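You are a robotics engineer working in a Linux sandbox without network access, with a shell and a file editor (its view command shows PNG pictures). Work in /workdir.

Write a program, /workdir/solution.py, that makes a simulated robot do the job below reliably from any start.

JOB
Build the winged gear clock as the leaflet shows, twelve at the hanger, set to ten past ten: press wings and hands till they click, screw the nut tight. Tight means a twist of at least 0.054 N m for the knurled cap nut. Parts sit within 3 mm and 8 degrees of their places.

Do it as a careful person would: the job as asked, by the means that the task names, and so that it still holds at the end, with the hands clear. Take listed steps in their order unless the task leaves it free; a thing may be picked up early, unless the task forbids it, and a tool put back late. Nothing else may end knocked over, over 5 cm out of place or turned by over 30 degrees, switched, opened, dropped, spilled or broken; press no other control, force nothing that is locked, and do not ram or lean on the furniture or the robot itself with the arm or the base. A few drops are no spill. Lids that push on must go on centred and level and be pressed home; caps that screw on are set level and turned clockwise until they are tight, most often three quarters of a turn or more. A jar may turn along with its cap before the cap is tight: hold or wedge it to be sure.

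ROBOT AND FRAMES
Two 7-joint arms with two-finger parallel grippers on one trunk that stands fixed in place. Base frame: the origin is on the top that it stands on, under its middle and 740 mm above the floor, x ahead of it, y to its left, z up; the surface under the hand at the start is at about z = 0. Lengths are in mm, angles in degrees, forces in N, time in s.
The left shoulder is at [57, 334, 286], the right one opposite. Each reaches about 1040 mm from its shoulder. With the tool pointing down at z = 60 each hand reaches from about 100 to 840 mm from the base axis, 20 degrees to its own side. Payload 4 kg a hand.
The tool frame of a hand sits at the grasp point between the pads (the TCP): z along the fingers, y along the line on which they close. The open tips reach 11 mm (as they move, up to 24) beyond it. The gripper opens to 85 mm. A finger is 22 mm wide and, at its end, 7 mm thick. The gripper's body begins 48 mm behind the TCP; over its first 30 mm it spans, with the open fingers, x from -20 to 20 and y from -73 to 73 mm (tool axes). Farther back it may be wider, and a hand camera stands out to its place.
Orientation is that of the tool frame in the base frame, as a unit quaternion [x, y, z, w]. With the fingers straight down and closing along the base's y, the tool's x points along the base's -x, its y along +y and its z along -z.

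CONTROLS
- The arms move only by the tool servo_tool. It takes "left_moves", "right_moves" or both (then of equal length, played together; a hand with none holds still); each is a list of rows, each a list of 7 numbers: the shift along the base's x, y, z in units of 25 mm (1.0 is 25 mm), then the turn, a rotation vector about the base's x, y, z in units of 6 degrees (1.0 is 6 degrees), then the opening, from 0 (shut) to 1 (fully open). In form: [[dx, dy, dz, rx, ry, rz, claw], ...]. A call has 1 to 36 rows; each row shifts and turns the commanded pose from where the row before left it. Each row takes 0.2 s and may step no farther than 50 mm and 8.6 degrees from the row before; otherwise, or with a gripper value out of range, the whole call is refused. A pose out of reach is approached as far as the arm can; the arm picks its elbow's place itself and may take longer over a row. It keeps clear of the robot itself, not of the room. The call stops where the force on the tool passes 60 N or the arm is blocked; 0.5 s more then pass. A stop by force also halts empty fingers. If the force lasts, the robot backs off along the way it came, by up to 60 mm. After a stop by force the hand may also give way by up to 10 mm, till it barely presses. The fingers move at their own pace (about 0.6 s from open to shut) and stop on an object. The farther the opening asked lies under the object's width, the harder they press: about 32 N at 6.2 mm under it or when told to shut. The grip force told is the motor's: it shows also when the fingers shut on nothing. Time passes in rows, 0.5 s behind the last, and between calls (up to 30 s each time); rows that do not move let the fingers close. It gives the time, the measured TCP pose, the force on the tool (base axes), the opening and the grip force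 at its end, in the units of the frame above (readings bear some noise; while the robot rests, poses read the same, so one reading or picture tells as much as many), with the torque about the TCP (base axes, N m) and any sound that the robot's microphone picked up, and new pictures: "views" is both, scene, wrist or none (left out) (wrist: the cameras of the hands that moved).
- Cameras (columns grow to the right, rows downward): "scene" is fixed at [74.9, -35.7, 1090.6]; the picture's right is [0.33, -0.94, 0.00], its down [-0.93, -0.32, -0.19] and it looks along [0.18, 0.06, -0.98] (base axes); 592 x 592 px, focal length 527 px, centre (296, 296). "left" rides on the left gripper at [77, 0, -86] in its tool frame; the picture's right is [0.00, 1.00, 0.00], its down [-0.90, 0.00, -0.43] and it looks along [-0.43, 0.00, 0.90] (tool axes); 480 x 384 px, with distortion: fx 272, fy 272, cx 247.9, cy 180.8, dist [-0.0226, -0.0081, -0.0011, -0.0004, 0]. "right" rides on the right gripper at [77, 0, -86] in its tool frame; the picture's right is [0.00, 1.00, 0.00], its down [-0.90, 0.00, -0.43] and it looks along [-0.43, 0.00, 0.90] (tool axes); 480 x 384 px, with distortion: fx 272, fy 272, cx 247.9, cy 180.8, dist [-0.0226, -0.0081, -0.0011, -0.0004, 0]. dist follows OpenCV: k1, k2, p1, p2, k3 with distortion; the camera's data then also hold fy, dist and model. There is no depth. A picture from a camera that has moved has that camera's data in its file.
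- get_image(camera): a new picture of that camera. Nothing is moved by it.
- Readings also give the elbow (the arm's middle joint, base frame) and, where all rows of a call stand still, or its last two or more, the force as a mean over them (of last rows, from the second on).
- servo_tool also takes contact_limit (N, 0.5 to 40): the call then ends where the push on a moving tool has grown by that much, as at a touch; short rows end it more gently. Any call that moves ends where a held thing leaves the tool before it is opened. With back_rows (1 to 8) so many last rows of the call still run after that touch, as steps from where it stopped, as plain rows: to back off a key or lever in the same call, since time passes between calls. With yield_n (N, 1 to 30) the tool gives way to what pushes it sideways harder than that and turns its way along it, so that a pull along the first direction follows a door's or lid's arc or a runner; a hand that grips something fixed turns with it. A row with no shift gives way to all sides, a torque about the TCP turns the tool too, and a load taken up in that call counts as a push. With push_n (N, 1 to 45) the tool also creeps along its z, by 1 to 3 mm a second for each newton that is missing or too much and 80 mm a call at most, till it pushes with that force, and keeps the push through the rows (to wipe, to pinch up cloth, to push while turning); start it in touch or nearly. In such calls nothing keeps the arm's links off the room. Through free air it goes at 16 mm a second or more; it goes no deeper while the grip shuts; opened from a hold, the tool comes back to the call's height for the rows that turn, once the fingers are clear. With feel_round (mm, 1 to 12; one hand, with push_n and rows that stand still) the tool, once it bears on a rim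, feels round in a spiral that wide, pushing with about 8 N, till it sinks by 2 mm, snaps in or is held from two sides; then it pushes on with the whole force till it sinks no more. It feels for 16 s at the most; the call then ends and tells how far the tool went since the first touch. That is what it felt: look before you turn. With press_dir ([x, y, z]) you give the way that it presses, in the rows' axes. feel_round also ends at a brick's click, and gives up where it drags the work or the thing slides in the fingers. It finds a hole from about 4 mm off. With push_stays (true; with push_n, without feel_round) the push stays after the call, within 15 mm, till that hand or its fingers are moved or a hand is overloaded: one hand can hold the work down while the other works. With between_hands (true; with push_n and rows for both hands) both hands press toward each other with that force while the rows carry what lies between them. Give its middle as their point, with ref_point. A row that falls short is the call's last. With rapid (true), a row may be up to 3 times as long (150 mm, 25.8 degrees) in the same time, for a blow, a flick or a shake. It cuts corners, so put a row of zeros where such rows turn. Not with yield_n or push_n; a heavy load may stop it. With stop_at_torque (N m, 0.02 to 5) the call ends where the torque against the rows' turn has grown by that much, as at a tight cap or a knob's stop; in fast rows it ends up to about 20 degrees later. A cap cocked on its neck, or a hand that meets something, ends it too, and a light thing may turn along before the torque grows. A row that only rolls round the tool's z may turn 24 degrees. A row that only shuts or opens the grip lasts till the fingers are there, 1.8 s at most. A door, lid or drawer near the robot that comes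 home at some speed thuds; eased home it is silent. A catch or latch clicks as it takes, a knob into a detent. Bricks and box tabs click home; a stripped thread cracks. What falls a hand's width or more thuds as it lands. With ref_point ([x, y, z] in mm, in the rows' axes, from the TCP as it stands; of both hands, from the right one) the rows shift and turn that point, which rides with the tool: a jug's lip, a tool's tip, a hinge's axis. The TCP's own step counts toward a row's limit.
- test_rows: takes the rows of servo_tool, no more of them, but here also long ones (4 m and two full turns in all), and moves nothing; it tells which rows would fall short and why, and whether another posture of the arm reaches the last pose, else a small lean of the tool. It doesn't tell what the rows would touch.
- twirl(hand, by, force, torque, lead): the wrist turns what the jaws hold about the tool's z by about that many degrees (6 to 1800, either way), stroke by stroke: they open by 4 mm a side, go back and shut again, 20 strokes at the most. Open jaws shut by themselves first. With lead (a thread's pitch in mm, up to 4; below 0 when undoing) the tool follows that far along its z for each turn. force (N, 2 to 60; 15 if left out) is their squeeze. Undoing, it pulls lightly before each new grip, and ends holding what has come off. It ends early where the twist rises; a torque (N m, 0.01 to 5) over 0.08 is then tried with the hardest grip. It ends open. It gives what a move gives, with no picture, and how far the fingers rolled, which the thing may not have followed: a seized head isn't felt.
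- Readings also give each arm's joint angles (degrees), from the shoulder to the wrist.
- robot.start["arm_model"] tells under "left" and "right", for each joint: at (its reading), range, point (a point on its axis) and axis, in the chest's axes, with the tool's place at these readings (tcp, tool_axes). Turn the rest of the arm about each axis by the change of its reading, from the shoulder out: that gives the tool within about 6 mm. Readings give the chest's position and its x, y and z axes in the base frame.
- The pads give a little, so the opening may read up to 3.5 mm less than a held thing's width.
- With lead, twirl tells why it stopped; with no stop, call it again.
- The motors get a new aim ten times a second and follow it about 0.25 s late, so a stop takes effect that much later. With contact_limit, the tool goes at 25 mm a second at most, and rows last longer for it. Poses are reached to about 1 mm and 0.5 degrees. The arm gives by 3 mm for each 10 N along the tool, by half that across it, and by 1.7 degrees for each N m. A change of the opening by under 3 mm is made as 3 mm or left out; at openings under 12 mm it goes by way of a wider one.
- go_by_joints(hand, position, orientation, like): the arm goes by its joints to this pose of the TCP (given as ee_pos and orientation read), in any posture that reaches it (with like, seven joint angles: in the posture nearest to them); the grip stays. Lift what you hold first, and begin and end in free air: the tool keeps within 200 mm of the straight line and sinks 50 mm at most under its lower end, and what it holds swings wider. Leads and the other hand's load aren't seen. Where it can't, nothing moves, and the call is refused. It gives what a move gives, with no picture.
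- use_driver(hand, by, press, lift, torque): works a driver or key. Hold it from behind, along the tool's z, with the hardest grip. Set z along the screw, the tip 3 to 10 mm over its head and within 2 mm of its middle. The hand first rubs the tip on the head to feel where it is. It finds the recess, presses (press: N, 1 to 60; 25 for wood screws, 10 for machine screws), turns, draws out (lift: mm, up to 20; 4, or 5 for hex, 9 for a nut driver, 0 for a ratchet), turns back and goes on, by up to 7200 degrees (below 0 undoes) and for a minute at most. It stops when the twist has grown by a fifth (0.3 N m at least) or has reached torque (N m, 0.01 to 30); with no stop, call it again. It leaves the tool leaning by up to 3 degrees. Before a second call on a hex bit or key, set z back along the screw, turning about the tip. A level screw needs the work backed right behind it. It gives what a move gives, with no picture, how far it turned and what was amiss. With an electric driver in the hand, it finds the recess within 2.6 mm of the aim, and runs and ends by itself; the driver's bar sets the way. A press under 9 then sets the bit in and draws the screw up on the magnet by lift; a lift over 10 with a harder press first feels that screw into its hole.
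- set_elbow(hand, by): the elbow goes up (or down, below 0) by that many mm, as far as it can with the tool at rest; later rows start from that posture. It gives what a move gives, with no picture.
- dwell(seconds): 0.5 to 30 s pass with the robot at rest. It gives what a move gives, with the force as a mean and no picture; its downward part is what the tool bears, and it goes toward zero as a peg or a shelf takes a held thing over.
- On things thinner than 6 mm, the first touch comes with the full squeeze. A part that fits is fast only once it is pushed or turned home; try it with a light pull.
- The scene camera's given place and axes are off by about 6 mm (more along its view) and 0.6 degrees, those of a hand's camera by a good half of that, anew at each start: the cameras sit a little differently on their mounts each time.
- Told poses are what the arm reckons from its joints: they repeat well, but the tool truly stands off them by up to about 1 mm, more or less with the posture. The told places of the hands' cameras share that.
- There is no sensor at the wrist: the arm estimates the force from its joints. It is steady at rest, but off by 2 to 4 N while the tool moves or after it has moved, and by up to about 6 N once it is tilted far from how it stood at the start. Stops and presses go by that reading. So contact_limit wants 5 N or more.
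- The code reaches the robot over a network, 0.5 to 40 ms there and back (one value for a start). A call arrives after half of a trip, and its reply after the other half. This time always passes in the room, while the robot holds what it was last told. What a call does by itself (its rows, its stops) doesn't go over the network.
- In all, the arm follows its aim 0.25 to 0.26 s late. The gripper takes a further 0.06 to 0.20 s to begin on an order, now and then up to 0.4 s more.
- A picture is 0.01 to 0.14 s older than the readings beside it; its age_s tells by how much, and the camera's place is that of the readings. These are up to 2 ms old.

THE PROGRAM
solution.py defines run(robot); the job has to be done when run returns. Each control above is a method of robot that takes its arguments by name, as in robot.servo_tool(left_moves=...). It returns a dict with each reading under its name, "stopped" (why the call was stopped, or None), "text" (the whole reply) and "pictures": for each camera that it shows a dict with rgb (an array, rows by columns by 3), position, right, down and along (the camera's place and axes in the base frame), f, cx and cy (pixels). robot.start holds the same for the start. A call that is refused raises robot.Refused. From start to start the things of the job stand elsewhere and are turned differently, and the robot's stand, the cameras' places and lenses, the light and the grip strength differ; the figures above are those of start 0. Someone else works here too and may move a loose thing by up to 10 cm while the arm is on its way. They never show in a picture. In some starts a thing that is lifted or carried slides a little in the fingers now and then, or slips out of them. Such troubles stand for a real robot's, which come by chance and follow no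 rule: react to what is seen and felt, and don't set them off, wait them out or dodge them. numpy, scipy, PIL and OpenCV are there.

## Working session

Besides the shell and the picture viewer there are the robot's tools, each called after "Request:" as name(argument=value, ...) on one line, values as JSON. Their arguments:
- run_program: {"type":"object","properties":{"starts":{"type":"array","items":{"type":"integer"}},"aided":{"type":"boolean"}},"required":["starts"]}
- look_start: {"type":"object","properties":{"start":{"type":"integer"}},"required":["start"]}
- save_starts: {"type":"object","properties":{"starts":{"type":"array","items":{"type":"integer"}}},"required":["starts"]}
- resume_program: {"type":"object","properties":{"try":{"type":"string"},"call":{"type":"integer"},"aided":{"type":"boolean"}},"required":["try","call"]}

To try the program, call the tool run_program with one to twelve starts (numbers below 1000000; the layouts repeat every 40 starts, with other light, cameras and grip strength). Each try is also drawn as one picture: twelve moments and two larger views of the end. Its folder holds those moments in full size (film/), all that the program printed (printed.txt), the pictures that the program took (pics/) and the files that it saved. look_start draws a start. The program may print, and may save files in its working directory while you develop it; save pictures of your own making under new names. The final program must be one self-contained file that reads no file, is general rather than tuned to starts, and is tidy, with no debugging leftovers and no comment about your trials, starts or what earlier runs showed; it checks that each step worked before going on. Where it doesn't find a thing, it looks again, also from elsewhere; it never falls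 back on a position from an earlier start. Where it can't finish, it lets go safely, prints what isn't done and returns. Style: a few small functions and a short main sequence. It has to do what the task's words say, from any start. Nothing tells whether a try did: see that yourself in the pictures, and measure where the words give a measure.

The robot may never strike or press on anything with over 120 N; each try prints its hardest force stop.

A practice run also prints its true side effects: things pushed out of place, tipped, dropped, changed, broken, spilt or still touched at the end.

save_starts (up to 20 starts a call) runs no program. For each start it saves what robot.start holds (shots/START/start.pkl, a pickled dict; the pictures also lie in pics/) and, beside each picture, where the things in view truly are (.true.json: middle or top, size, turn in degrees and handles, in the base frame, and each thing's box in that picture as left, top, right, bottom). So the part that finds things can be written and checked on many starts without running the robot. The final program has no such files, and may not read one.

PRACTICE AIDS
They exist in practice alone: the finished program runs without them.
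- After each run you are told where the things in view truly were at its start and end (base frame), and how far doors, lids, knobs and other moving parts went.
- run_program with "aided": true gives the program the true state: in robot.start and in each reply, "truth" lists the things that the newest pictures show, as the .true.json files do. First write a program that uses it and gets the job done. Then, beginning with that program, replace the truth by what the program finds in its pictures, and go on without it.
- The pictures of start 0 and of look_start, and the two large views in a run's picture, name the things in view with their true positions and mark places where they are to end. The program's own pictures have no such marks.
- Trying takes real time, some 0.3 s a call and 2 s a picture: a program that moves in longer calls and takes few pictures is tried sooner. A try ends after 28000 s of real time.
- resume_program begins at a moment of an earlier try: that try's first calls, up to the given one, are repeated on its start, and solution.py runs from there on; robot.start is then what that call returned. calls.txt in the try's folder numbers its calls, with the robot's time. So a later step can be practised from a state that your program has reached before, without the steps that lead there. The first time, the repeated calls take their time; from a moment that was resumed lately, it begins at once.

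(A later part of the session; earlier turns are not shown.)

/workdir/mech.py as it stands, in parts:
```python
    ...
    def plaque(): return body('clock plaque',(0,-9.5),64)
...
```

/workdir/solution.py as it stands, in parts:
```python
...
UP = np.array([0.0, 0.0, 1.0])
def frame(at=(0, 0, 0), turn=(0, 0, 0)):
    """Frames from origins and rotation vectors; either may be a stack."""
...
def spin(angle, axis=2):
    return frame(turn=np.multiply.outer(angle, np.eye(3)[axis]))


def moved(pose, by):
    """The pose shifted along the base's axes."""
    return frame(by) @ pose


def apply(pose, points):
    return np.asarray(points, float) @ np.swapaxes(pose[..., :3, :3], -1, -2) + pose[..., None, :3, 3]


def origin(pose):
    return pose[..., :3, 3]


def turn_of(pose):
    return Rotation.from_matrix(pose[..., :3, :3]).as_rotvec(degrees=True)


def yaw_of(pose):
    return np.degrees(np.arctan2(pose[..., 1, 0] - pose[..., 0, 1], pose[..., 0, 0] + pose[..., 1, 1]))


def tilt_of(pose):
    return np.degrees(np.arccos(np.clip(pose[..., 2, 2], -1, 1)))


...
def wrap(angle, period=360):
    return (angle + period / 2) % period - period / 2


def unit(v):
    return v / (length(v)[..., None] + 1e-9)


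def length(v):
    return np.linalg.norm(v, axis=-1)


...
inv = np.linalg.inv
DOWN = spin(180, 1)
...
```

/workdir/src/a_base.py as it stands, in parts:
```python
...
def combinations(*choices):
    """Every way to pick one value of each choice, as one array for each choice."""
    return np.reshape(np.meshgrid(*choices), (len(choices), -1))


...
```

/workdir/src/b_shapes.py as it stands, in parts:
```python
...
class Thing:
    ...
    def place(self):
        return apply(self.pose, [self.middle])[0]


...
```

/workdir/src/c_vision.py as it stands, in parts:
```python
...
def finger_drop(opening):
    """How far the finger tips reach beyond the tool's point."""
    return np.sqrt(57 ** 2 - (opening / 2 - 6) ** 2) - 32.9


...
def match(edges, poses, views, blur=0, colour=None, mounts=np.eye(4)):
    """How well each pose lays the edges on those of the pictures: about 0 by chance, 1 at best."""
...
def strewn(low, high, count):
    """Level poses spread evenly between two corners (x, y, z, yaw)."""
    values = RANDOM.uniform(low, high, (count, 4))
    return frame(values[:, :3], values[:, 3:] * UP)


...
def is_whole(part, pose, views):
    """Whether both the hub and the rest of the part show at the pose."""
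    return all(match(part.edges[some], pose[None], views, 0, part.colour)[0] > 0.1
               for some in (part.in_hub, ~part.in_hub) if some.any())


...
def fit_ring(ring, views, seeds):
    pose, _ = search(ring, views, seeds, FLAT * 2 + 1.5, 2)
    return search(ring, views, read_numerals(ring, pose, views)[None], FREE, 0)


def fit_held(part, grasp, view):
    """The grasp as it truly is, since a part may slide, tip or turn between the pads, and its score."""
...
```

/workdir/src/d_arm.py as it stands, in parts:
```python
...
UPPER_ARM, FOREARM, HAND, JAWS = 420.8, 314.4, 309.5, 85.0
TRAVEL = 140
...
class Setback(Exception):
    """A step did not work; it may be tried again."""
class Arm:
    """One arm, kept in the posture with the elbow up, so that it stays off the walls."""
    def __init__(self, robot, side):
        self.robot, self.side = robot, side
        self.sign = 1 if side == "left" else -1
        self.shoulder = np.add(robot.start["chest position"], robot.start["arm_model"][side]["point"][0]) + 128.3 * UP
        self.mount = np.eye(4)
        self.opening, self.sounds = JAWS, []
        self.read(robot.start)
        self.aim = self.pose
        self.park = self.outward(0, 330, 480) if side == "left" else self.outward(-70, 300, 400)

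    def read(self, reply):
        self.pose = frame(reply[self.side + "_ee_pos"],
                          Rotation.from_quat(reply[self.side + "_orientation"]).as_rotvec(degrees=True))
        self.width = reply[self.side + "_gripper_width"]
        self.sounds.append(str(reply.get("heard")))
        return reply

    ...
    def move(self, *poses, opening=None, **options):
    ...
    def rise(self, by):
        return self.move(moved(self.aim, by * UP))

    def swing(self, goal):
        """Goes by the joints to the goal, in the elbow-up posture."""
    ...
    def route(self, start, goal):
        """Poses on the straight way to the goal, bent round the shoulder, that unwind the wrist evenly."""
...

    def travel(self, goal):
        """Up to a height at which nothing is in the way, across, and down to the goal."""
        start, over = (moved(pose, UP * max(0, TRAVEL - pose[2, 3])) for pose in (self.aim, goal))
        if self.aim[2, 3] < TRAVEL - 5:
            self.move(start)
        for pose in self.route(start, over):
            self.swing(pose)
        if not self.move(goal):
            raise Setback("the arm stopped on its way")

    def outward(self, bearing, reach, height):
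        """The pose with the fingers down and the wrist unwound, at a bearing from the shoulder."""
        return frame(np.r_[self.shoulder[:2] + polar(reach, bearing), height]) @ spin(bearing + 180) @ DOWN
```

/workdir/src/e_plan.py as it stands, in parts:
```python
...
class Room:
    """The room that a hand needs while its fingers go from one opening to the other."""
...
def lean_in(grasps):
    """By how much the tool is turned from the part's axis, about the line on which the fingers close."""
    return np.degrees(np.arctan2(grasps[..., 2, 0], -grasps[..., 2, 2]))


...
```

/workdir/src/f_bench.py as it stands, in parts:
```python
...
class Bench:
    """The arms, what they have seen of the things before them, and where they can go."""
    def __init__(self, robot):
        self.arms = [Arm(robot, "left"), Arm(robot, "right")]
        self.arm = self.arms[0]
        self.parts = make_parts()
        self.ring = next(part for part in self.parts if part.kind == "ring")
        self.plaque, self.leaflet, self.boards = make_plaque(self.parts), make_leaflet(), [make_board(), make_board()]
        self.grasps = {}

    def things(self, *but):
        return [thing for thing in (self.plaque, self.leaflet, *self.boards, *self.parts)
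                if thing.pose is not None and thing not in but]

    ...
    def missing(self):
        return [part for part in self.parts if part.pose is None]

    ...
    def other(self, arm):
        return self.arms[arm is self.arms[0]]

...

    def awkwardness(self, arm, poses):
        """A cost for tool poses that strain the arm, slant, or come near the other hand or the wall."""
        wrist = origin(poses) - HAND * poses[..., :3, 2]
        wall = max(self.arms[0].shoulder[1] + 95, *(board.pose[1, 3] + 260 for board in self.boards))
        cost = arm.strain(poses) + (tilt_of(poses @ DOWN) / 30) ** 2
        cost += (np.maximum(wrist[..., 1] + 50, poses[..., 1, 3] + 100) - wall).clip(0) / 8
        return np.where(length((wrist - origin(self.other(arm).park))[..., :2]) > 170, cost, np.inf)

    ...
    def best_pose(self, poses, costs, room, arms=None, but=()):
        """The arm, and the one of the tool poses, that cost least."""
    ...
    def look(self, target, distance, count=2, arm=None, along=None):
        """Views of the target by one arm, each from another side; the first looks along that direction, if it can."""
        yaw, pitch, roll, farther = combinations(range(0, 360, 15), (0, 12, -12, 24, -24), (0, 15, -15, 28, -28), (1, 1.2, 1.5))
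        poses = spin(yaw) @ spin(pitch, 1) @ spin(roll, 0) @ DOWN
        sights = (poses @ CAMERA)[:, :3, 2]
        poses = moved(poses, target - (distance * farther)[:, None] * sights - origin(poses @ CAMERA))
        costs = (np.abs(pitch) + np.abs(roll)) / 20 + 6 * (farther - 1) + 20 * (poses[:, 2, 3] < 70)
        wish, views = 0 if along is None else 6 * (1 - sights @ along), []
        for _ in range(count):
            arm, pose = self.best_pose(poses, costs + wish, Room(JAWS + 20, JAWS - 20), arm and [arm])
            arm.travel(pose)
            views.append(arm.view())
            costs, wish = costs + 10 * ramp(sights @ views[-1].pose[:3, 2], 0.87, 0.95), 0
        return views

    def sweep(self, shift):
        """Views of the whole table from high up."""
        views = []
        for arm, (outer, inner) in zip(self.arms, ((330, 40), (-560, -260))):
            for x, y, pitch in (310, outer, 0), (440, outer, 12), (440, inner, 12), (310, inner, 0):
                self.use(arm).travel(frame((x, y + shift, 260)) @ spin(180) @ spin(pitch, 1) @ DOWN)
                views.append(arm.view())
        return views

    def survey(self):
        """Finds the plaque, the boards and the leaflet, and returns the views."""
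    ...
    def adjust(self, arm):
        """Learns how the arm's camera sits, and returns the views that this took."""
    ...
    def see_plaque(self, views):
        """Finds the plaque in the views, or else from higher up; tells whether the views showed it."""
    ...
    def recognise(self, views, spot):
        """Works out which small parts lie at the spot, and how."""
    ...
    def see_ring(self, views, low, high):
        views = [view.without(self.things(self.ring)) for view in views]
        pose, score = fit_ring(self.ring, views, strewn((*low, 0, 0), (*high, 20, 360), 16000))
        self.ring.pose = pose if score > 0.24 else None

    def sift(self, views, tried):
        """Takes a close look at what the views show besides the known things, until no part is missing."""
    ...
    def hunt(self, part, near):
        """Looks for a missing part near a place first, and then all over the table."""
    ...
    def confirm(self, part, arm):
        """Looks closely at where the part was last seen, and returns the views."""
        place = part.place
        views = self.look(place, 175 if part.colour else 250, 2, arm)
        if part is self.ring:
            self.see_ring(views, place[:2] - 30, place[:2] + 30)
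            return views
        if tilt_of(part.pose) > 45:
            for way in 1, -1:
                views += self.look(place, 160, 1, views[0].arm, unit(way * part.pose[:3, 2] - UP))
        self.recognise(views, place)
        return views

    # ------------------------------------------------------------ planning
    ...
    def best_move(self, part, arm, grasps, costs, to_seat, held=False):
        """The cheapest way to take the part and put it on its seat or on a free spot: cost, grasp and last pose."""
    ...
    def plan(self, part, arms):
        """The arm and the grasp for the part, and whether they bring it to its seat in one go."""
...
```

```bash
cd /workdir; (OMP_NUM_THREADS=1 python t13.py $(seq 0 19) > o0.txt &  OMP_NUM_THREADS=1 python t13.py $(seq 20 39) > o1.txt; wait); cat o0.txt o1.txt | grep -v '^{'; cat runs/012_start35/printed.txt | cut -c1-330
```

```text
 0 st L+0|co L+0|br L+0|nu L+7|le L+0|ri L+0|bl L+0|ve L+0|ho L+0|mi*R+79(5)|ca R+0| 5s
 1 st L+0|co L+0|br R+0|nu L+0|le L+0|ri L+0|bl L+0|ve L+0|ho L+0|mi R+0|ca R+0| 4s
 2 st R+0|co L+7|br R-8|nu L+0|le L+0|ri L+0|bl R-16|ho L+7|mi R+0|ca R+0| 4s
 3 st R-8|co R-8|br R+0|nu L+0|le L+0|ri R-8|bl R-16|ve R+0|ho R+0|mi*L+35|ca R+0| 8s
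 4 st L+0|co L+0|br L+0|nu L+0|le L+0|ri L+0|bl L+0|ve L+0|ho L+0|mi L+0|ca R+0| 5s
 5 st R+0|co R-8|br R-8|nu L+0|le L+0|ri L+0|bl R-8|ve R-8|ho R+0|mi R+0|ca*R+65(5)| 5s
 6 st R+0|co R-8|br R+0|nu R+0|le L+0|ri L+0|bl R+0|ve R+0|ho R+0|mi R+0|ca R+0| 5s
 7 st L+0|co L+0|br L+0|nu L+0|le L+0|ri L+0|bl L+0|ve R+0|ho L+0|mi R+0|ca L+0| 4s
 8 st R+0|co R-8|br R+0|nu R+0|le L+0|ri L+0|bl R-8|ve R+0|ho R+0|mi R+0|ca R+0| 5s
 9 st R-16(3)|co R-8|br R-8|nu L+0|le L+0|ri L+7|bl R-16|ve R+0|ho R-8|mi R-8|ca*R+0| 5s
10 st R+0|co L+7|br R+0|nu L+0|le L+0|ri L+0|bl R-8|ve R-8|ho R-8|mi R+0|ca R+0| 6s
11 st R+0|co R-8|br R+0|nu L+0|le L+0|ri L+0|bl R+0|ve R+0|ho R+0|mi R+0|ca R+0| 5s
12 st L+0|co L+0|br R+0|nu L+0|le L+0|ri L+0|bl L+0|ve L-16|ho L+0|mi R+0|ca R+0| 6s
13 st L+0|co L+0|br R+0|nu L-8|le L-8|ri L+0|bl L+0|ve L+0|ho L+0|mi R+0|ca R+0| 4s
14 st L+0|co L+0|br L+0|nu L+7|le L+0|ri L+0|bl L+0|ve L+0|ho L+0|mi R+0|ca L+0| 4s
15 st R-8|co R-8|br R+0|nu R+0|le L+0|ri L+0|bl R-8|ve R-8|ho R-8|mi R+0|ca R+0| 5s
16 st L+0|co L+0|br R+0|nu L+0|le L+0|ri L+0|bl L+0|ve L+0|ho R+0|mi R+0|ca R+0| 5s
17 st R-8|co R-8|br R+0|nu L+0|le L+0|ri R+0|bl R-8|ve R+0|ho R-8|mi L+0|ca R+0| 5s
18 st L+0|co R+0|br L+0|nu R+0|le L+0|ri L+0|bl L+0|ve L+0|ho R+0|mi L+0|ca*R+65(3)| 5s
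19 st L+0|co L+0|br R+0|nu L-8|le L+0|ri L+0|bl L+0|ve L+0|ho L+0|mi R+0|ca R+0| 4s
20 st R+0|co R-8|br R-8|nu R+0|le R+0|ri L+0|bl R+0|ve R-8|ho R-8|mi R+0|ca R+0| 5s
21 st L+0|co R-8|nu L-16(3)|le L+0|ri L-24(4)|bl L-8|ho L+0|mi R+0|ca L+0| 4s
22 st R+0|co R-16|br R+0|nu R+0|le L+0|ri L+0|bl R+0|ve R+0|ho*R-80(5)|mi R+0|ca R+0| 5s
23 st R+0|co R-8|br R-8|nu R+0|le L+0|ri L+0|bl R+0|ve R+0|ho R+0|mi R+7|ca R+0| 4s
24 st L+0|co L+0|br R-8|nu L-8|le L+0|ri L-16|bl L-16|ve L+15|ho L+0|mi R+0|ca R+0| 5s
25 st R+0|co R+0|br R+0|nu R+0|le L+0|ri L+0|bl R+0|ve R+0|ho R+0|mi R+0|ca R+0| 4s
26 st R+0|co R-16|br R+0|nu R+0|le L+0|ri L+0|bl R-8|ve R+0|ho R+0|mi R+0|ca R+0| 4s
27 st R+0|co R-8|br R-16|nu R+0|le L+0|ri L+0|bl R+0|ve R-16|ho R-8|mi R-8|ca*R+0| 5s
28 st L+0|co L+0|br L+0|nu L-8|le L-8|ri L+0|bl L+0|ve L+0|ho L+0|mi R+0|ca R+0| 5s
29 st L+0|co L+0|br L+0|nu L+0|le L-8|ri L+0|bl L+0|ve L+0|ho L+0|mi L+0|ca R+0| 5s
30 st R+0|co R-16|br R+0|nu R+0|le L+0|ri L+0|bl R-8|ve R-8|ho R-8|mi R-8|ca R+0| 5s
31 st R+0|co R-16|br R+0|nu R+0|le L+0|ri R+0|bl R-8|ve R+0|ho R-8|mi R+0|ca R+0| 5s
32 st L+0|co L+0|br L+0|nu R+0|le L+0|ri L-8|bl L+0|ve L+0|ho L+0|mi L+0|ca R+0| 5s
33 st L+0|co L+0|br R+0|nu L+0|le L+7|ri L+0|bl L+0|ve L-8|ho L+0|mi R+0|ca R+0| 5s
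34 st L+0|co L+0|br R+0|nu L+7|le L+0|ri L-8|bl L+0|ve L+0|ho L+0|mi L+0|ca R+0| 5s
35 st L+0|co L+0|br L+0|nu L+0|le L+0|ri L+0|bl L+0|ve L+0|ho L+0|mi L+0|ca R+0| 4s
36 st L+0|co L+0|br R-8|nu R+0|le L-8|ri L+0|bl L+0|ve L+0|ho L+0|mi R+0|ca R+0| 5s
37 st L+0|co L+0|br R+0|nu L-8|le L+0|ri L+0|bl L+0|ve L+0|ho*L-80(5)|mi L+0|ca*R+65(5)| 5s
38 st L+0|co L+0|br R+0|nu L-16|le L+0|ri L+0|bl L+0|ve R-8|ho L+0|mi L+0|ca R+0| 5s
39 st R+0|co L+0|br L+0|nu L+0|le L-8|ri L+0|bl L+0|ve L+0|ho L+0|mi R+0|ca R+0| 5s
   down [276.1  81.1  87.8] -130 F [ 0.5 -0.2  1.7] Tz 0.13 w 17.6 |  as was asked; the commanded pose now lies on the row's line, as far along as the tool got | []
       nut [276.0, 81.0, 67.0] -104.0 0 min 163.0 plq [282.0, 75.0, 32.0] -136.0
   push [276.1  81.1  87.8] -130 F [-0.3 -1.9  7.6] Tz 0.11 w 17.6 | None | []
       nut [276.0, 81.0, 67.0] -104.0 0 min 163.0 plq [282.0, 75.0, 32.0] -136.0
   twirl [275.4  80.5  86.8] 50 F [ 0.2 -1.2 -0.2] Tz 0.05 w 26.4 | None | ['fingers rolled: 360.0', 'strokes: 3']
       nut [276.0, 81.0, 66.0] -106.0 0 min 163.0 plq [282.0, 75.0, 32.0] -136.0
   twirl [275.7  80.8  85.5] 49 F [-1.5 -0.8 -0.2] Tz -0.07 w 26.4 | None | ['fingers rolled: 360.0', 'strokes: 3']
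       nut [276.0, 81.0, 65.0] -107.0 0 min 163.0 plq [282.0, 75.0, 32.0] -136.0
   twirl [275.2  80.6  85.5] 49 F [-0.2 -0.9 -1.1] Tz 0.04 w 26.4 | None | ['fingers rolled: 360.0', 'strokes: 3']
       nut [276.0, 81.0, 65.0] -108.0 0 min 163.0 plq [282.0, 75.0, 32.0] -136.0
   twirl [275.4  81.   84.2] 49 F [ 0.4  0.2 -0.2] Tz -0.07 w 26.4 | None | ['fingers rolled: 720.0', 'strokes: 5']
       nut [276.0, 81.0, 63.0] -108.0 0 min 164.0 plq [282.0, 75.0, 32.0] -136.0
   twirl [275.1  81.   83.4] 119 F [-0.5 -1.2 -0.6] Tz 0.0 w 26.9 | the twist at the wrist rose to the torque asked for | ['fingers rolled: 333.0', 'strokes: 4']
       nut [276.0, 81.0, 62.0] -98.0 0 min 163.0 plq [282.0, 75.0, 32.0] -136.0
   twirl [275.1  81.1  83.3] 116 F [-1.4 -1.6 -1.5] Tz 0.02 w 27.5 | the twist at the wrist rose to the torque asked for | ['fingers rolled: 2.0', 'strokes: 2']
       nut [276.0, 81.0, 62.0] -100.0 0 min 163.0 plq [282.0, 75.0, 32.0] -136.0
   twirl [275.   81.4  83.1] 106 F [ 0.  -0.1 -0.5] Tz -0.02 w 27.5 | the twist at the wrist rose to the torque asked for | ['fingers rolled: 1.0', 'strokes: 2']
       nut [276.0, 81.0, 62.0] -102.0 0 min 163.0 plq [282.0, 75.0, 32.0] -136.0
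   end [274.8  81.3 132.9] 106 F [-0.2 -0.2 -1.3] Tz -0.06 w 0.0 | None | []
       nut [276.0, 81.0, 62.0] -102.0 0 min 163.0 plq [282.0, 75.0, 32.0] -136.0
```

```bash
cd /workdir; python - <<'E'
s=open('src/d_arm.py').read()
old=s[s.index("    def travel("):s.index("    def outward")]
new='''    def travel(self, goal, opening=None):
        """Up to a height at which nothing is in the way, across, and down to the goal."""
        start, over = (moved(pose, UP * max(0, TRAVEL - pose[2, 3])) for pose in (self.aim, goal))
        if self.aim[2, 3] < TRAVEL - 5:
            self.move(start)
        for pose in self.route(start, over):
            self.swing(pose)
        if opening is not None and opening != self.opening:
            self.move(opening=opening)
        if not self.move(goal):
            raise Setback("the arm stopped on its way")

    def twirl(self, by, torque):
        """Screws on what lies between the fingers; tells whether the twist rose to the torque."""
        reply = self.read(self.robot.twirl(hand=self.side, by=by, force=15, torque=torque, lead=0.8))
        self.aim, self.opening = self.pose, self.width
        return "rose" in str(reply["stopped"])

'''
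s=s.replace(old,new)
s=s.replace("self.opening, self.sounds = JAWS, []","self.opening, self.sounds = JAWS, \"\"").replace('self.sounds.append(str(reply.get("heard")))','self.sounds += str(reply.get("heard") or "")')
open('src/d_arm.py','w').write(s)
s=open('src/f_bench.py').read()
s=s.replace('''            arm.travel(pose)
            views.append(arm.view())
            costs''','''            arm.travel(pose, JAWS if arm.opening else None)
            views.append(arm.view())
            costs''')
s=s.replace('''        if part is self.ring:
            self.see_ring(views, place[:2] - 30, place[:2] + 30)
            return views
        if tilt_of(part.pose) > 45:
            for way in 1, -1:
                views += self.look(place, 160, 1, views[0].arm, unit(way * part.pose[:3, 2] - UP))
        self.recognise(views, place)
        return views
''','''        for way in (1, -1) if tilt_of(part.pose) > 45 else ():
            views += self.look(place, 160, 1, self.arm, unit(way * part.pose[:3, 2] - UP))
        if part is self.ring:
            self.see_ring(views, place[:2] - 30, place[:2] + 30)
        else:
            self.recognise(views, place)
        if part.pose is None:
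            self.hunt(part, place)
            raise Setback("it lay elsewhere")
        return views

    def misfit(self, part, views):
        """The part's pose in the frame of its seat, or None if it does not show there."""
        seat = self.plaque.pose @ part.seat
        if part is self.ring:
            pose, score = fit_ring(part, views, seat @ strewn((-3, -3, 0, 0), (3, 3, 2, 360), 2000))
        else:
            seeds = seat @ strewn((-2, -2, -5 * (part.kind == "nut"), 0), (2, 2, 3, 360), 8000)
            pose, score = search(part, views, seeds, FREE * 0.7, 1, part.colour)
        return inv(seat) @ pose if score > 0.15 and is_whole(part, pose, views) else None
''')
open('src/f_bench.py','w').write(s)
E
cat > src/g_main.py <<'E'


# ---------------------------------------------------------------- handling the parts

TRIES = 10
NUT_TORQUE, NUT_TRAVEL = 0.09, 5
NUDGES = [(0, 0), (0, 0), (1, 0), (-1, 0), (0, 1), (0, -1), (2, 0), (-2, 0)]


def check_grip(arm, part):
    if abs(arm.width - part.width + 0.5) > 3:
        raise Setback("it is not in the fingers")


def take(bench, part):
    """Shuts the fingers on the part; returns the grasp, and whether that suits its seat."""
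    views = bench.confirm(part, None)
    arm, grasp, to_seat = bench.plan(part, bench.arms)
    if arm is not bench.arm:
        views = bench.confirm(part, arm)
        arm, grasp, to_seat = bench.plan(part, [arm])
    across = (part.pose @ grasp)[:3, 1]
    arm.travel(moved(part.pose @ grasp, 50 * unit(UP - across[2] * across)), part.width + PLAY)
    view = arm.view()
    if match(part.edges, part.pose[None], [view], 1, part.colour)[0] < 0.1:
        raise Setback("it has been moved")
    part.pose, _ = search(part, views + [view], part.pose[None], FREE * 0.6, 0, part.colour)
    arm.move(moved(part.pose @ grasp, 40 * unit(UP - across[2] * across)), part.pose @ grasp, contact_limit=8)
    if length(origin(arm.pose) - origin(part.pose @ grasp)) > 3:
        raise Setback("the fingers met something")
    arm.move(opening=0)
    check_grip(arm, part)
    return grasp, to_seat


def release(arm, part):
    arm.move(opening=part.width + PLAY)
    arm.move(moved(arm.aim, -8 * arm.aim[:3, 2]), moved(arm.aim, 40 * UP - 8 * arm.aim[:3, 2]))


def set_down(bench, part, grasp):
    """Stands the held part on a free spot, from where it can be taken in a better way."""
    arm = bench.arm
    cost, _, end = bench.best_move(part, arm, grasp[None], 0, False, held=True)
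    end = end if cost < np.inf else part.pose @ grasp
    part.pose = end @ inv(grasp)
    arm.travel(moved(end, 30 * UP))
    arm.move(moved(end, -12 * UP), contact_limit=6)
    arm.rise(1)
    release(arm, part)


def line_up(bench, part, grasp):
    """Brings the held part just over its seat, steering by the hand's camera; returns the grasp and the way down's end."""
    arm, seen = bench.arm, False
    for _ in range(8):
        cost, _, end = bench.best_move(part, arm, moved(grasp, 1.5 * UP)[None], 0, True, held=True)
        if cost == np.inf:
            raise Setback("its seat is out of reach with this grasp")
        end = moved(end, -1.5 * UP)
        above = moved(end, (part.sink + 5) * UP)
        if seen and length(origin(above) - origin(arm.pose)) < 2.5:
            return grasp, end
        if seen and length((origin(above) - origin(arm.pose))[:2]) < 15:
            arm.move(moved(above, (arm.aim[2, 3] - above[2, 3]).clip(0) * UP), above, contact_limit=8)
        else:
            arm.travel(moved(end, (85 - part.seat[2, 3]) * UP))
        check_grip(arm, part)
        view = arm.view()
        grasp, _ = fit_held(part, grasp, view)
        part.pose = arm.pose @ inv(grasp)
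        seen = bench.see_plaque([view])
    raise Setback("it could not be lined up")


def put_on(bench, part, grasp):
    """Lowers the held part onto its pin; where it lands beside that, tries again a little aside."""
    arm = bench.arm
    for nudge in NUDGES:
        grasp, end = line_up(bench, part, grasp)
        end = moved(end, end[:3, :2] @ nudge * (1, 1, 0))
        arm.move(moved(end, (part.sink + 4) * UP))
        arm.move(moved(end, -3 * UP), contact_limit=6)
        check_grip(arm, part)
        view = arm.view()
        part.pose = arm.pose @ inv(fit_held(part, grasp, view)[0])
        if bench.see_plaque([view]) and arm.pose[2, 3] - end[2, 3] < min(6, 0.6 * part.sink):
            if length(origin(inv(bench.plaque.pose @ part.seat) @ part.pose)[:2]) < 2.5:
                part.seated = True
                return release(arm, part)
        arm.move(moved(arm.aim, (end[2, 3] + part.sink + 5 - arm.aim[2, 3]).clip(0) * UP))
    raise Setback("it did not go onto its pin")


def carry(bench, part):
    """Brings the part to its seat, or a step nearer to that."""
    grasp, to_seat = take(bench, part)
    try:
        bench.arm.rise(20)
        check_grip(bench.arm, part)
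        if to_seat:
            return put_on(bench, part, grasp)
    except Setback as setback:
        print(f"{part.name}: {setback}")
    check_grip(bench.arm, part)
    set_down(bench, part, grasp)


def hover(bench, part, tools, costs, opening):
    """Brings a hand over the seated part; returns the one of the tool poses (in the seat's frame) that it chose."""
    arm, pose = bench.best_pose(moved(bench.plaque.pose @ part.seat @ tools, 2 * UP), costs, Room(opening + 6, 16), but=[part])
    local = inv(bench.plaque.pose) @ moved(pose, -2 * UP)
    arm.travel(moved(pose, (100 - pose[2, 3]) * UP), opening)
    if not bench.see_plaque([arm.view()]) or length((origin(bench.plaque.pose @ local) - origin(pose))[:2]) > 10:
        raise Setback("the plaque has been moved")
    arm.move(moved(bench.plaque.pose @ local, (96 - pose[2, 3]) * UP))
    return bench.plaque.pose @ local


def press(bench, part):
    """Presses the hub home with the finger tips, either side of the arbor for a hand, till it clicks."""
    opening = 9 * (part.kind == "hand")
    yaw, lean = combinations(range(0, 360, 15), (0, 10, -10, 20, -20))
    tips = frame(np.c_[10 * np.sign(lean), 0 * lean, 0 * lean - finger_drop(opening)])
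    pose = hover(bench, part, frame(part.height * UP) @ spin(yaw) @ spin(lean, 1) @ DOWN @ tips, np.abs(lean) / 5, opening)
    arm = bench.arm
    arm.move(moved(pose, -2 * UP), contact_limit=6)
    if arm.pose[2, 3] > pose[2, 3] + 8:
        raise Setback("the fingers met something")
    for force in 20, 32, 45:
        arm.move(*[arm.aim] * 6, push_n=force, press_dir=[0, 0, -1])
        if bench.clicked():
            break
    part.fast = bench.clicked()
    arm.rise(40)
    arm.opening = JAWS


def screw(bench, part):
    """Turns the nut down its thread till it is tight."""
    yaw = np.arange(0, 360, 15)
    pose = hover(bench, part, frame((4 + finger_drop(part.width)) * UP) @ spin(yaw) @ DOWN, 0, part.width + PLAY)
    arm = bench.arm
    if not arm.move(pose, contact_limit=8):
        raise Setback("the fingers met something")
    arm.move(opening=0)
    check_grip(arm, part)
    arm.move(*[arm.aim] * 4, push_n=8)
    part.fast = any(arm.twirl(1080, NUT_TORQUE) for _ in range(4)) and arm.twirl(180, NUT_TORQUE)
    arm.rise(40)


def turn_true(bench, part, misfit):
    """Turns a seated part by its hub to where it should point."""
    seat, arm = bench.plaque.pose @ part.seat, bench.arm
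    cost, grasp, _ = bench.best_move(part, arm, *bench.grasps[part], True)
    if cost == np.inf:
        raise Setback("there is no way to take it")
    arm.travel(moved(seat @ misfit @ grasp, 40 * UP), part.width + PLAY)
    if arm.move(seat @ misfit @ grasp, contact_limit=8):
        arm.move(opening=0)
        start = arm.aim
        arm.move(*(seat @ spin(-yaw_of(misfit) * share) @ inv(seat) @ start for share in np.arange(1, 9) / 8))
    release(arm, part)


def inspect(bench, part):
    """Looks at how the part sits and sets that right where it can; tells whether it sat as it should."""
    views = bench.look(origin(bench.plaque.pose @ part.seat), 190 if part.colour else 250)
    if not bench.see_plaque(views):
        return False
    misfit = bench.misfit(part, views)
    if misfit is None or length(origin(misfit)[:2]) > 2.2 or tilt_of(misfit) > 7 or misfit[2, 3] > 5:
        part.seated = False
        part.pose = part.pose if misfit is None else bench.plaque.pose @ part.seat @ misfit
        raise Setback("it is not on its seat")
    part.pose = bench.plaque.pose @ part.seat @ misfit
    if part.symmetry == 1 and abs(yaw_of(misfit)) > 4:
        turn_true(bench, part, misfit)
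    elif not part.fast or misfit[2, 3] > 2.5 - NUT_TRAVEL * (part.kind == "nut"):
        (screw if part.kind == "nut" else press)(bench, part)
    else:
        return True
    return False


def install(bench, part):
    """Gets the part onto its seat and makes it fast; tells whether that worked."""
    for _ in range(TRIES):
        try:
            if part.pose is None:
                bench.hunt(part, bench.plaque.place)
            if not part.seated:
                bench.hush()
                carry(bench, part)
            if part.seated and any(inspect(bench, part) for _ in range(3)):
                return True
        except (Setback, bench.robot.Refused) as setback:
            print(f"{part.name}: {setback}")
            bench.let_go(part)
    return False


def run(robot):
    bench = Bench(robot)
    left = list(bench.parts)
    try:
        bench.prepare()
        while left and install(bench, left[0]):
            left.pop(0)
    except (Setback, robot.Refused) as setback:
        print(setback)
    bench.stand_back()
    print("Not done: " + ", ".join(part.name for part in left) if left else "The clock is built.")
E
python - <<'E'
s=open('/workdir/src/f_bench.py').read()
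s=s.replace('''        self.arms = [Arm(robot, "left"), Arm(robot, "right")]
''','''        self.robot, self.arms = robot, [Arm(robot, "left"), Arm(robot, "right")]
''')
s=s.replace('''    def awkwardness(''','''    def hush(self):
        for arm in self.arms:
            arm.sounds = ""

    def clicked(self):
        return any("snap" in arm.sounds for arm in self.arms)

    def let_go(self, part):
        """Opens the hand and lifts it clear."""
        self.arm.aim = self.arm.pose
        self.arm.move(opening=max(self.arm.width, part.width + PLAY))
        self.arm.rise(max(0, 100 - self.arm.aim[2, 3]))

    def stand_back(self):
        for arm in self.arm, self.other(self.arm):
            if length(origin(arm.aim) - origin(arm.park)) > 10:
                arm.travel(arm.park)

    def awkwardness(''')
s=s.replace('''    def sweep(self''','''    def prepare(self):
        """Brings the arms into their posture, adjusts the cameras and finds all things."""
        for arm in self.arms:
            arm.move(moved(arm.aim, (min(0, 380 - arm.aim[0, 3]), 0, 400 - arm.aim[2, 3])))
        for arm in reversed(self.arms):
            arm.swing(arm.park)
        views = self.survey()
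        for arm in reversed(self.arms):
            views += self.adjust(arm)
        self.sift(views, [np.zeros(3)])

    def sweep(self''')
open('/workdir/src/f_bench.py','w').write(s)
E
cat > hooks.py <<'E'


# ================================================================ practice logging
import pickle, time, traceback, types
np.set_printoptions(precision=1, suppress=True, linewidth=200)
NAME={'brass gear':'large brass gear','black gear':'small black gear','cap nut':'knurled cap nut'}
OFF={'left wing':(26.3,-16),'right wing':(-26.3,-16),'hour hand':(0,-18.5),'minute hand':(0,-29.5)}
LOG=[]; TRUTH={}; STATE=types.SimpleNamespace(tag='',t=0,calls=0,bench=None,depth=0)
def say(*a): print('%4d %5.0f'%(STATE.calls,STATE.t),' '*STATE.depth,*a)
def perr(p,P):
    t=TRUTH.get(NAME.get(p.name,p.name)); o=OFF.get(p.name,(0,0))
    if t is None or P is None: return ''
    return 'err %s t%.0f/%d y%.0f'%(apply(P,[[-o[0],-o[1],p.height/2]])[0]-t['centre'],tilt_of(P),t['tilt'],wrap(yaw_of(P)-t['yaw'],360/p.symmetry)*(t['tilt']<60 and 'cap' not in p.name))
class Spy:
    def __init__(self,robot): self.r=robot; self.start=robot.start; self.Refused=robot.Refused
    def __getattr__(self,name):
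        def call(**k):
            STATE.calls+=1
            try: r=getattr(self.r,name)(**k)
            except self.Refused as e: say('REFUSED',name,str(e)[:200]); raise
            STATE.t=r.get('time_s',STATE.t)
            if name=='get_image':
                TRUTH.update({t['name']:t for t in r.get('truth',[])}); B=STATE.bench; A=B.arms[k['camera']=='right']
                pic=dict(r['pictures'][A.side]); pic['rgb']=cv2.imencode('.png',pic['rgb'])[1]
                LOG.append(dict(name=STATE.tag,side=A.side,pic=pic,pose=A.pose,width=A.width,truth=r.get('truth',[]),call=STATE.calls,
                                poses={t.name:t.pose for t in B.things()},seated=[p.name for p in B.parts if p.seated]))
            if r.get('heard'): say('HEARD',r['heard'])
            if r.get('stopped') and 'as was asked' not in r['stopped'] and name!='twirl': say('STOPPED',name,r['stopped'][:160])
            if name=='twirl': say('twirl',r['stopped'],[l for l in r['text'].split('\n') if l.startswith(('fingers','strokes'))],r[k['hand']+'_ee_pos'])
            return r
        return call
def wrapf(owner,name,before=None,after=None):
    g=globals(); old=g[name] if owner is None else getattr(owner,name)
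    def new(*a,**k):
        tag=STATE.tag
        if before: STATE.tag=tag+'/'+name; m=before(*a,**k); say(name,m) if m is not None else 0; STATE.depth+=1
        try: r=old(*a,**k)
        finally:
            if before: STATE.tag=tag; STATE.depth-=1
        if after: m=after(r,*a,**k); say(name,'#%d'%(len(LOG)-1),m) if m is not None else 0
        return r
    if owner is None: g[name]=new
    else: setattr(owner,name,new)
def _init(r,b,robot): STATE.bench=b
wrapf(Bench,'__init__',None,_init)
def _inst(b,p): STATE.tag=p.name; return '=========== '+p.name
wrapf(None,'install',_inst)
for n in ('take','put_on','set_down','press','screw','turn_true'): wrapf(None,n,lambda *a:'')
for n in ('line_up','inspect'): wrapf(None,n,lambda *a:None)
wrapf(Bench,'hunt',lambda b,p,n:'%s near %s'%(p.name,n))
wrapf(Bench,'confirm',lambda *a:None,lambda r,b,p,a:'%s %.2f %s tilt %.0f %s'%(b.arm.side,p.score,p.place,tilt_of(p.pose),perr(p,p.pose)))
wrapf(Bench,'adjust',lambda *a:None,lambda r,b,a:'%s %s %s %s'%(a.side,origin(a.mount),turn_of(a.mount).round(2),[round(float(match(b.plaque.edges,b.plaque.pose[None],[v])[0]),2) for v in r]))
wrapf(Bench,'plan',None,lambda r,b,p,a:'%s lean %.0f hub %s %s'%(r[0].side,lean_in(r[1]),origin(inv(r[1])@frame((0,0,p.height/2))),'seat' if r[2] else 'STAGE'))
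_fl=fit_lying; FL=[]
def fit_lying(p,V,spot,sup):
    r=_fl(p,V,spot,sup)
    if r[1]>.12: FL.append('%s %.2f%s'%(p.name[:5],r[1],'' if is_whole(p,r[0],V) else '-'))
    return r
def _rec(r,b,V,spot): m='%s %s missing %d'%(spot.round(),FL,len(b.missing())); FL.clear(); return m
wrapf(Bench,'recognise',None,_rec)
_search=search
def search(thing,*a,**k):
    r=_search(thing,*a,**k); STATE.score=r[1]; return r
def _fp(r,b,V,reach):
    t=TRUTH.get('clock plaque'); P=b.plaque.pose
    return '%s %.2f %s %.1f %s'%(reach or '',STATE.score,origin(P),yaw_of(P),'' if r else 'NOT SEEN')+(' err %s %.0f'%((apply(P,[[0,9,32]])[0]-t['centre'])[:2],wrap(yaw_of(P)-t['yaw'])) if t else '')
wrapf(Bench,'fit_plaque',None,_fp)
wrapf(Bench,'see_ring',None,lambda r,b,*a:'%.2f %s'%(STATE.score,perr(b.ring,b.ring.pose)))
def _fh(r,p,g,v):
    hub=frame(np.r_[unit(origin(g)[:2])*p.band,p.height/2]); d=inv(g)@r[0]; P=v.tool@inv(r[0])
    return '%.2f hub %s turned %s w %.1f | on seat %s %.1f %s'%(r[1],origin(inv(r[0])@hub),turn_of(inv(d)),v.arm.width,origin(inv(STATE.bench.plaque.pose@p.seat)@P),wrap(yaw_of(inv(STATE.bench.plaque.pose@p.seat)@P),360/p.symmetry),perr(p,P))
wrapf(None,'fit_held',None,_fh)
wrapf(Bench,'misfit',None,lambda r,b,p,V:'%s %.2f %s'%(p.name,STATE.score,'None' if r is None else '%s tilt %.1f yaw %.1f %s'%(origin(r),tilt_of(r),wrap(yaw_of(r),360/p.symmetry),perr(p,b.plaque.pose@p.seat@r))))
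def _mv(r,A,*P,**k):
    if 'contact_limit' in k or 'push_n' in k: return '%s %s off %s F %s'%(k,'' if r else 'touch',origin(A.pose)-origin(P[-1]),np.array(A.last[A.side+'_ft_force']))
    if k.get('opening')==0: return 'shut %.1f'%A.width
def _rd(r,A,reply): A.last=reply
wrapf(Arm,'read',None,_rd); wrapf(Arm,'move',None,_mv)
_run=run
def run(robot):
    t0=time.time()
    try: _run(Spy(robot))
    except Exception: traceback.print_exc(file=__import__('sys').stdout)
    pickle.dump(dict(log=LOG,mounts={a.side:a.mount for a in STATE.bench.arms}),open('log.pkl','wb'))
    say('pictures',len(LOG),'real %.0f cpu %.0f'%(time.time()-t0,time.process_time()))
E
cat > mk.sh <<'E'
#!/bin/bash
cd /workdir; cat src/[a-g]_*.py > solution.py; [ "$1" = clean ] || cat hooks.py >> solution.py; python -c "import solution" && wc -l solution.py
E
chmod +x mk.sh; ./mk.sh
```

```text
1352 solution.py
```

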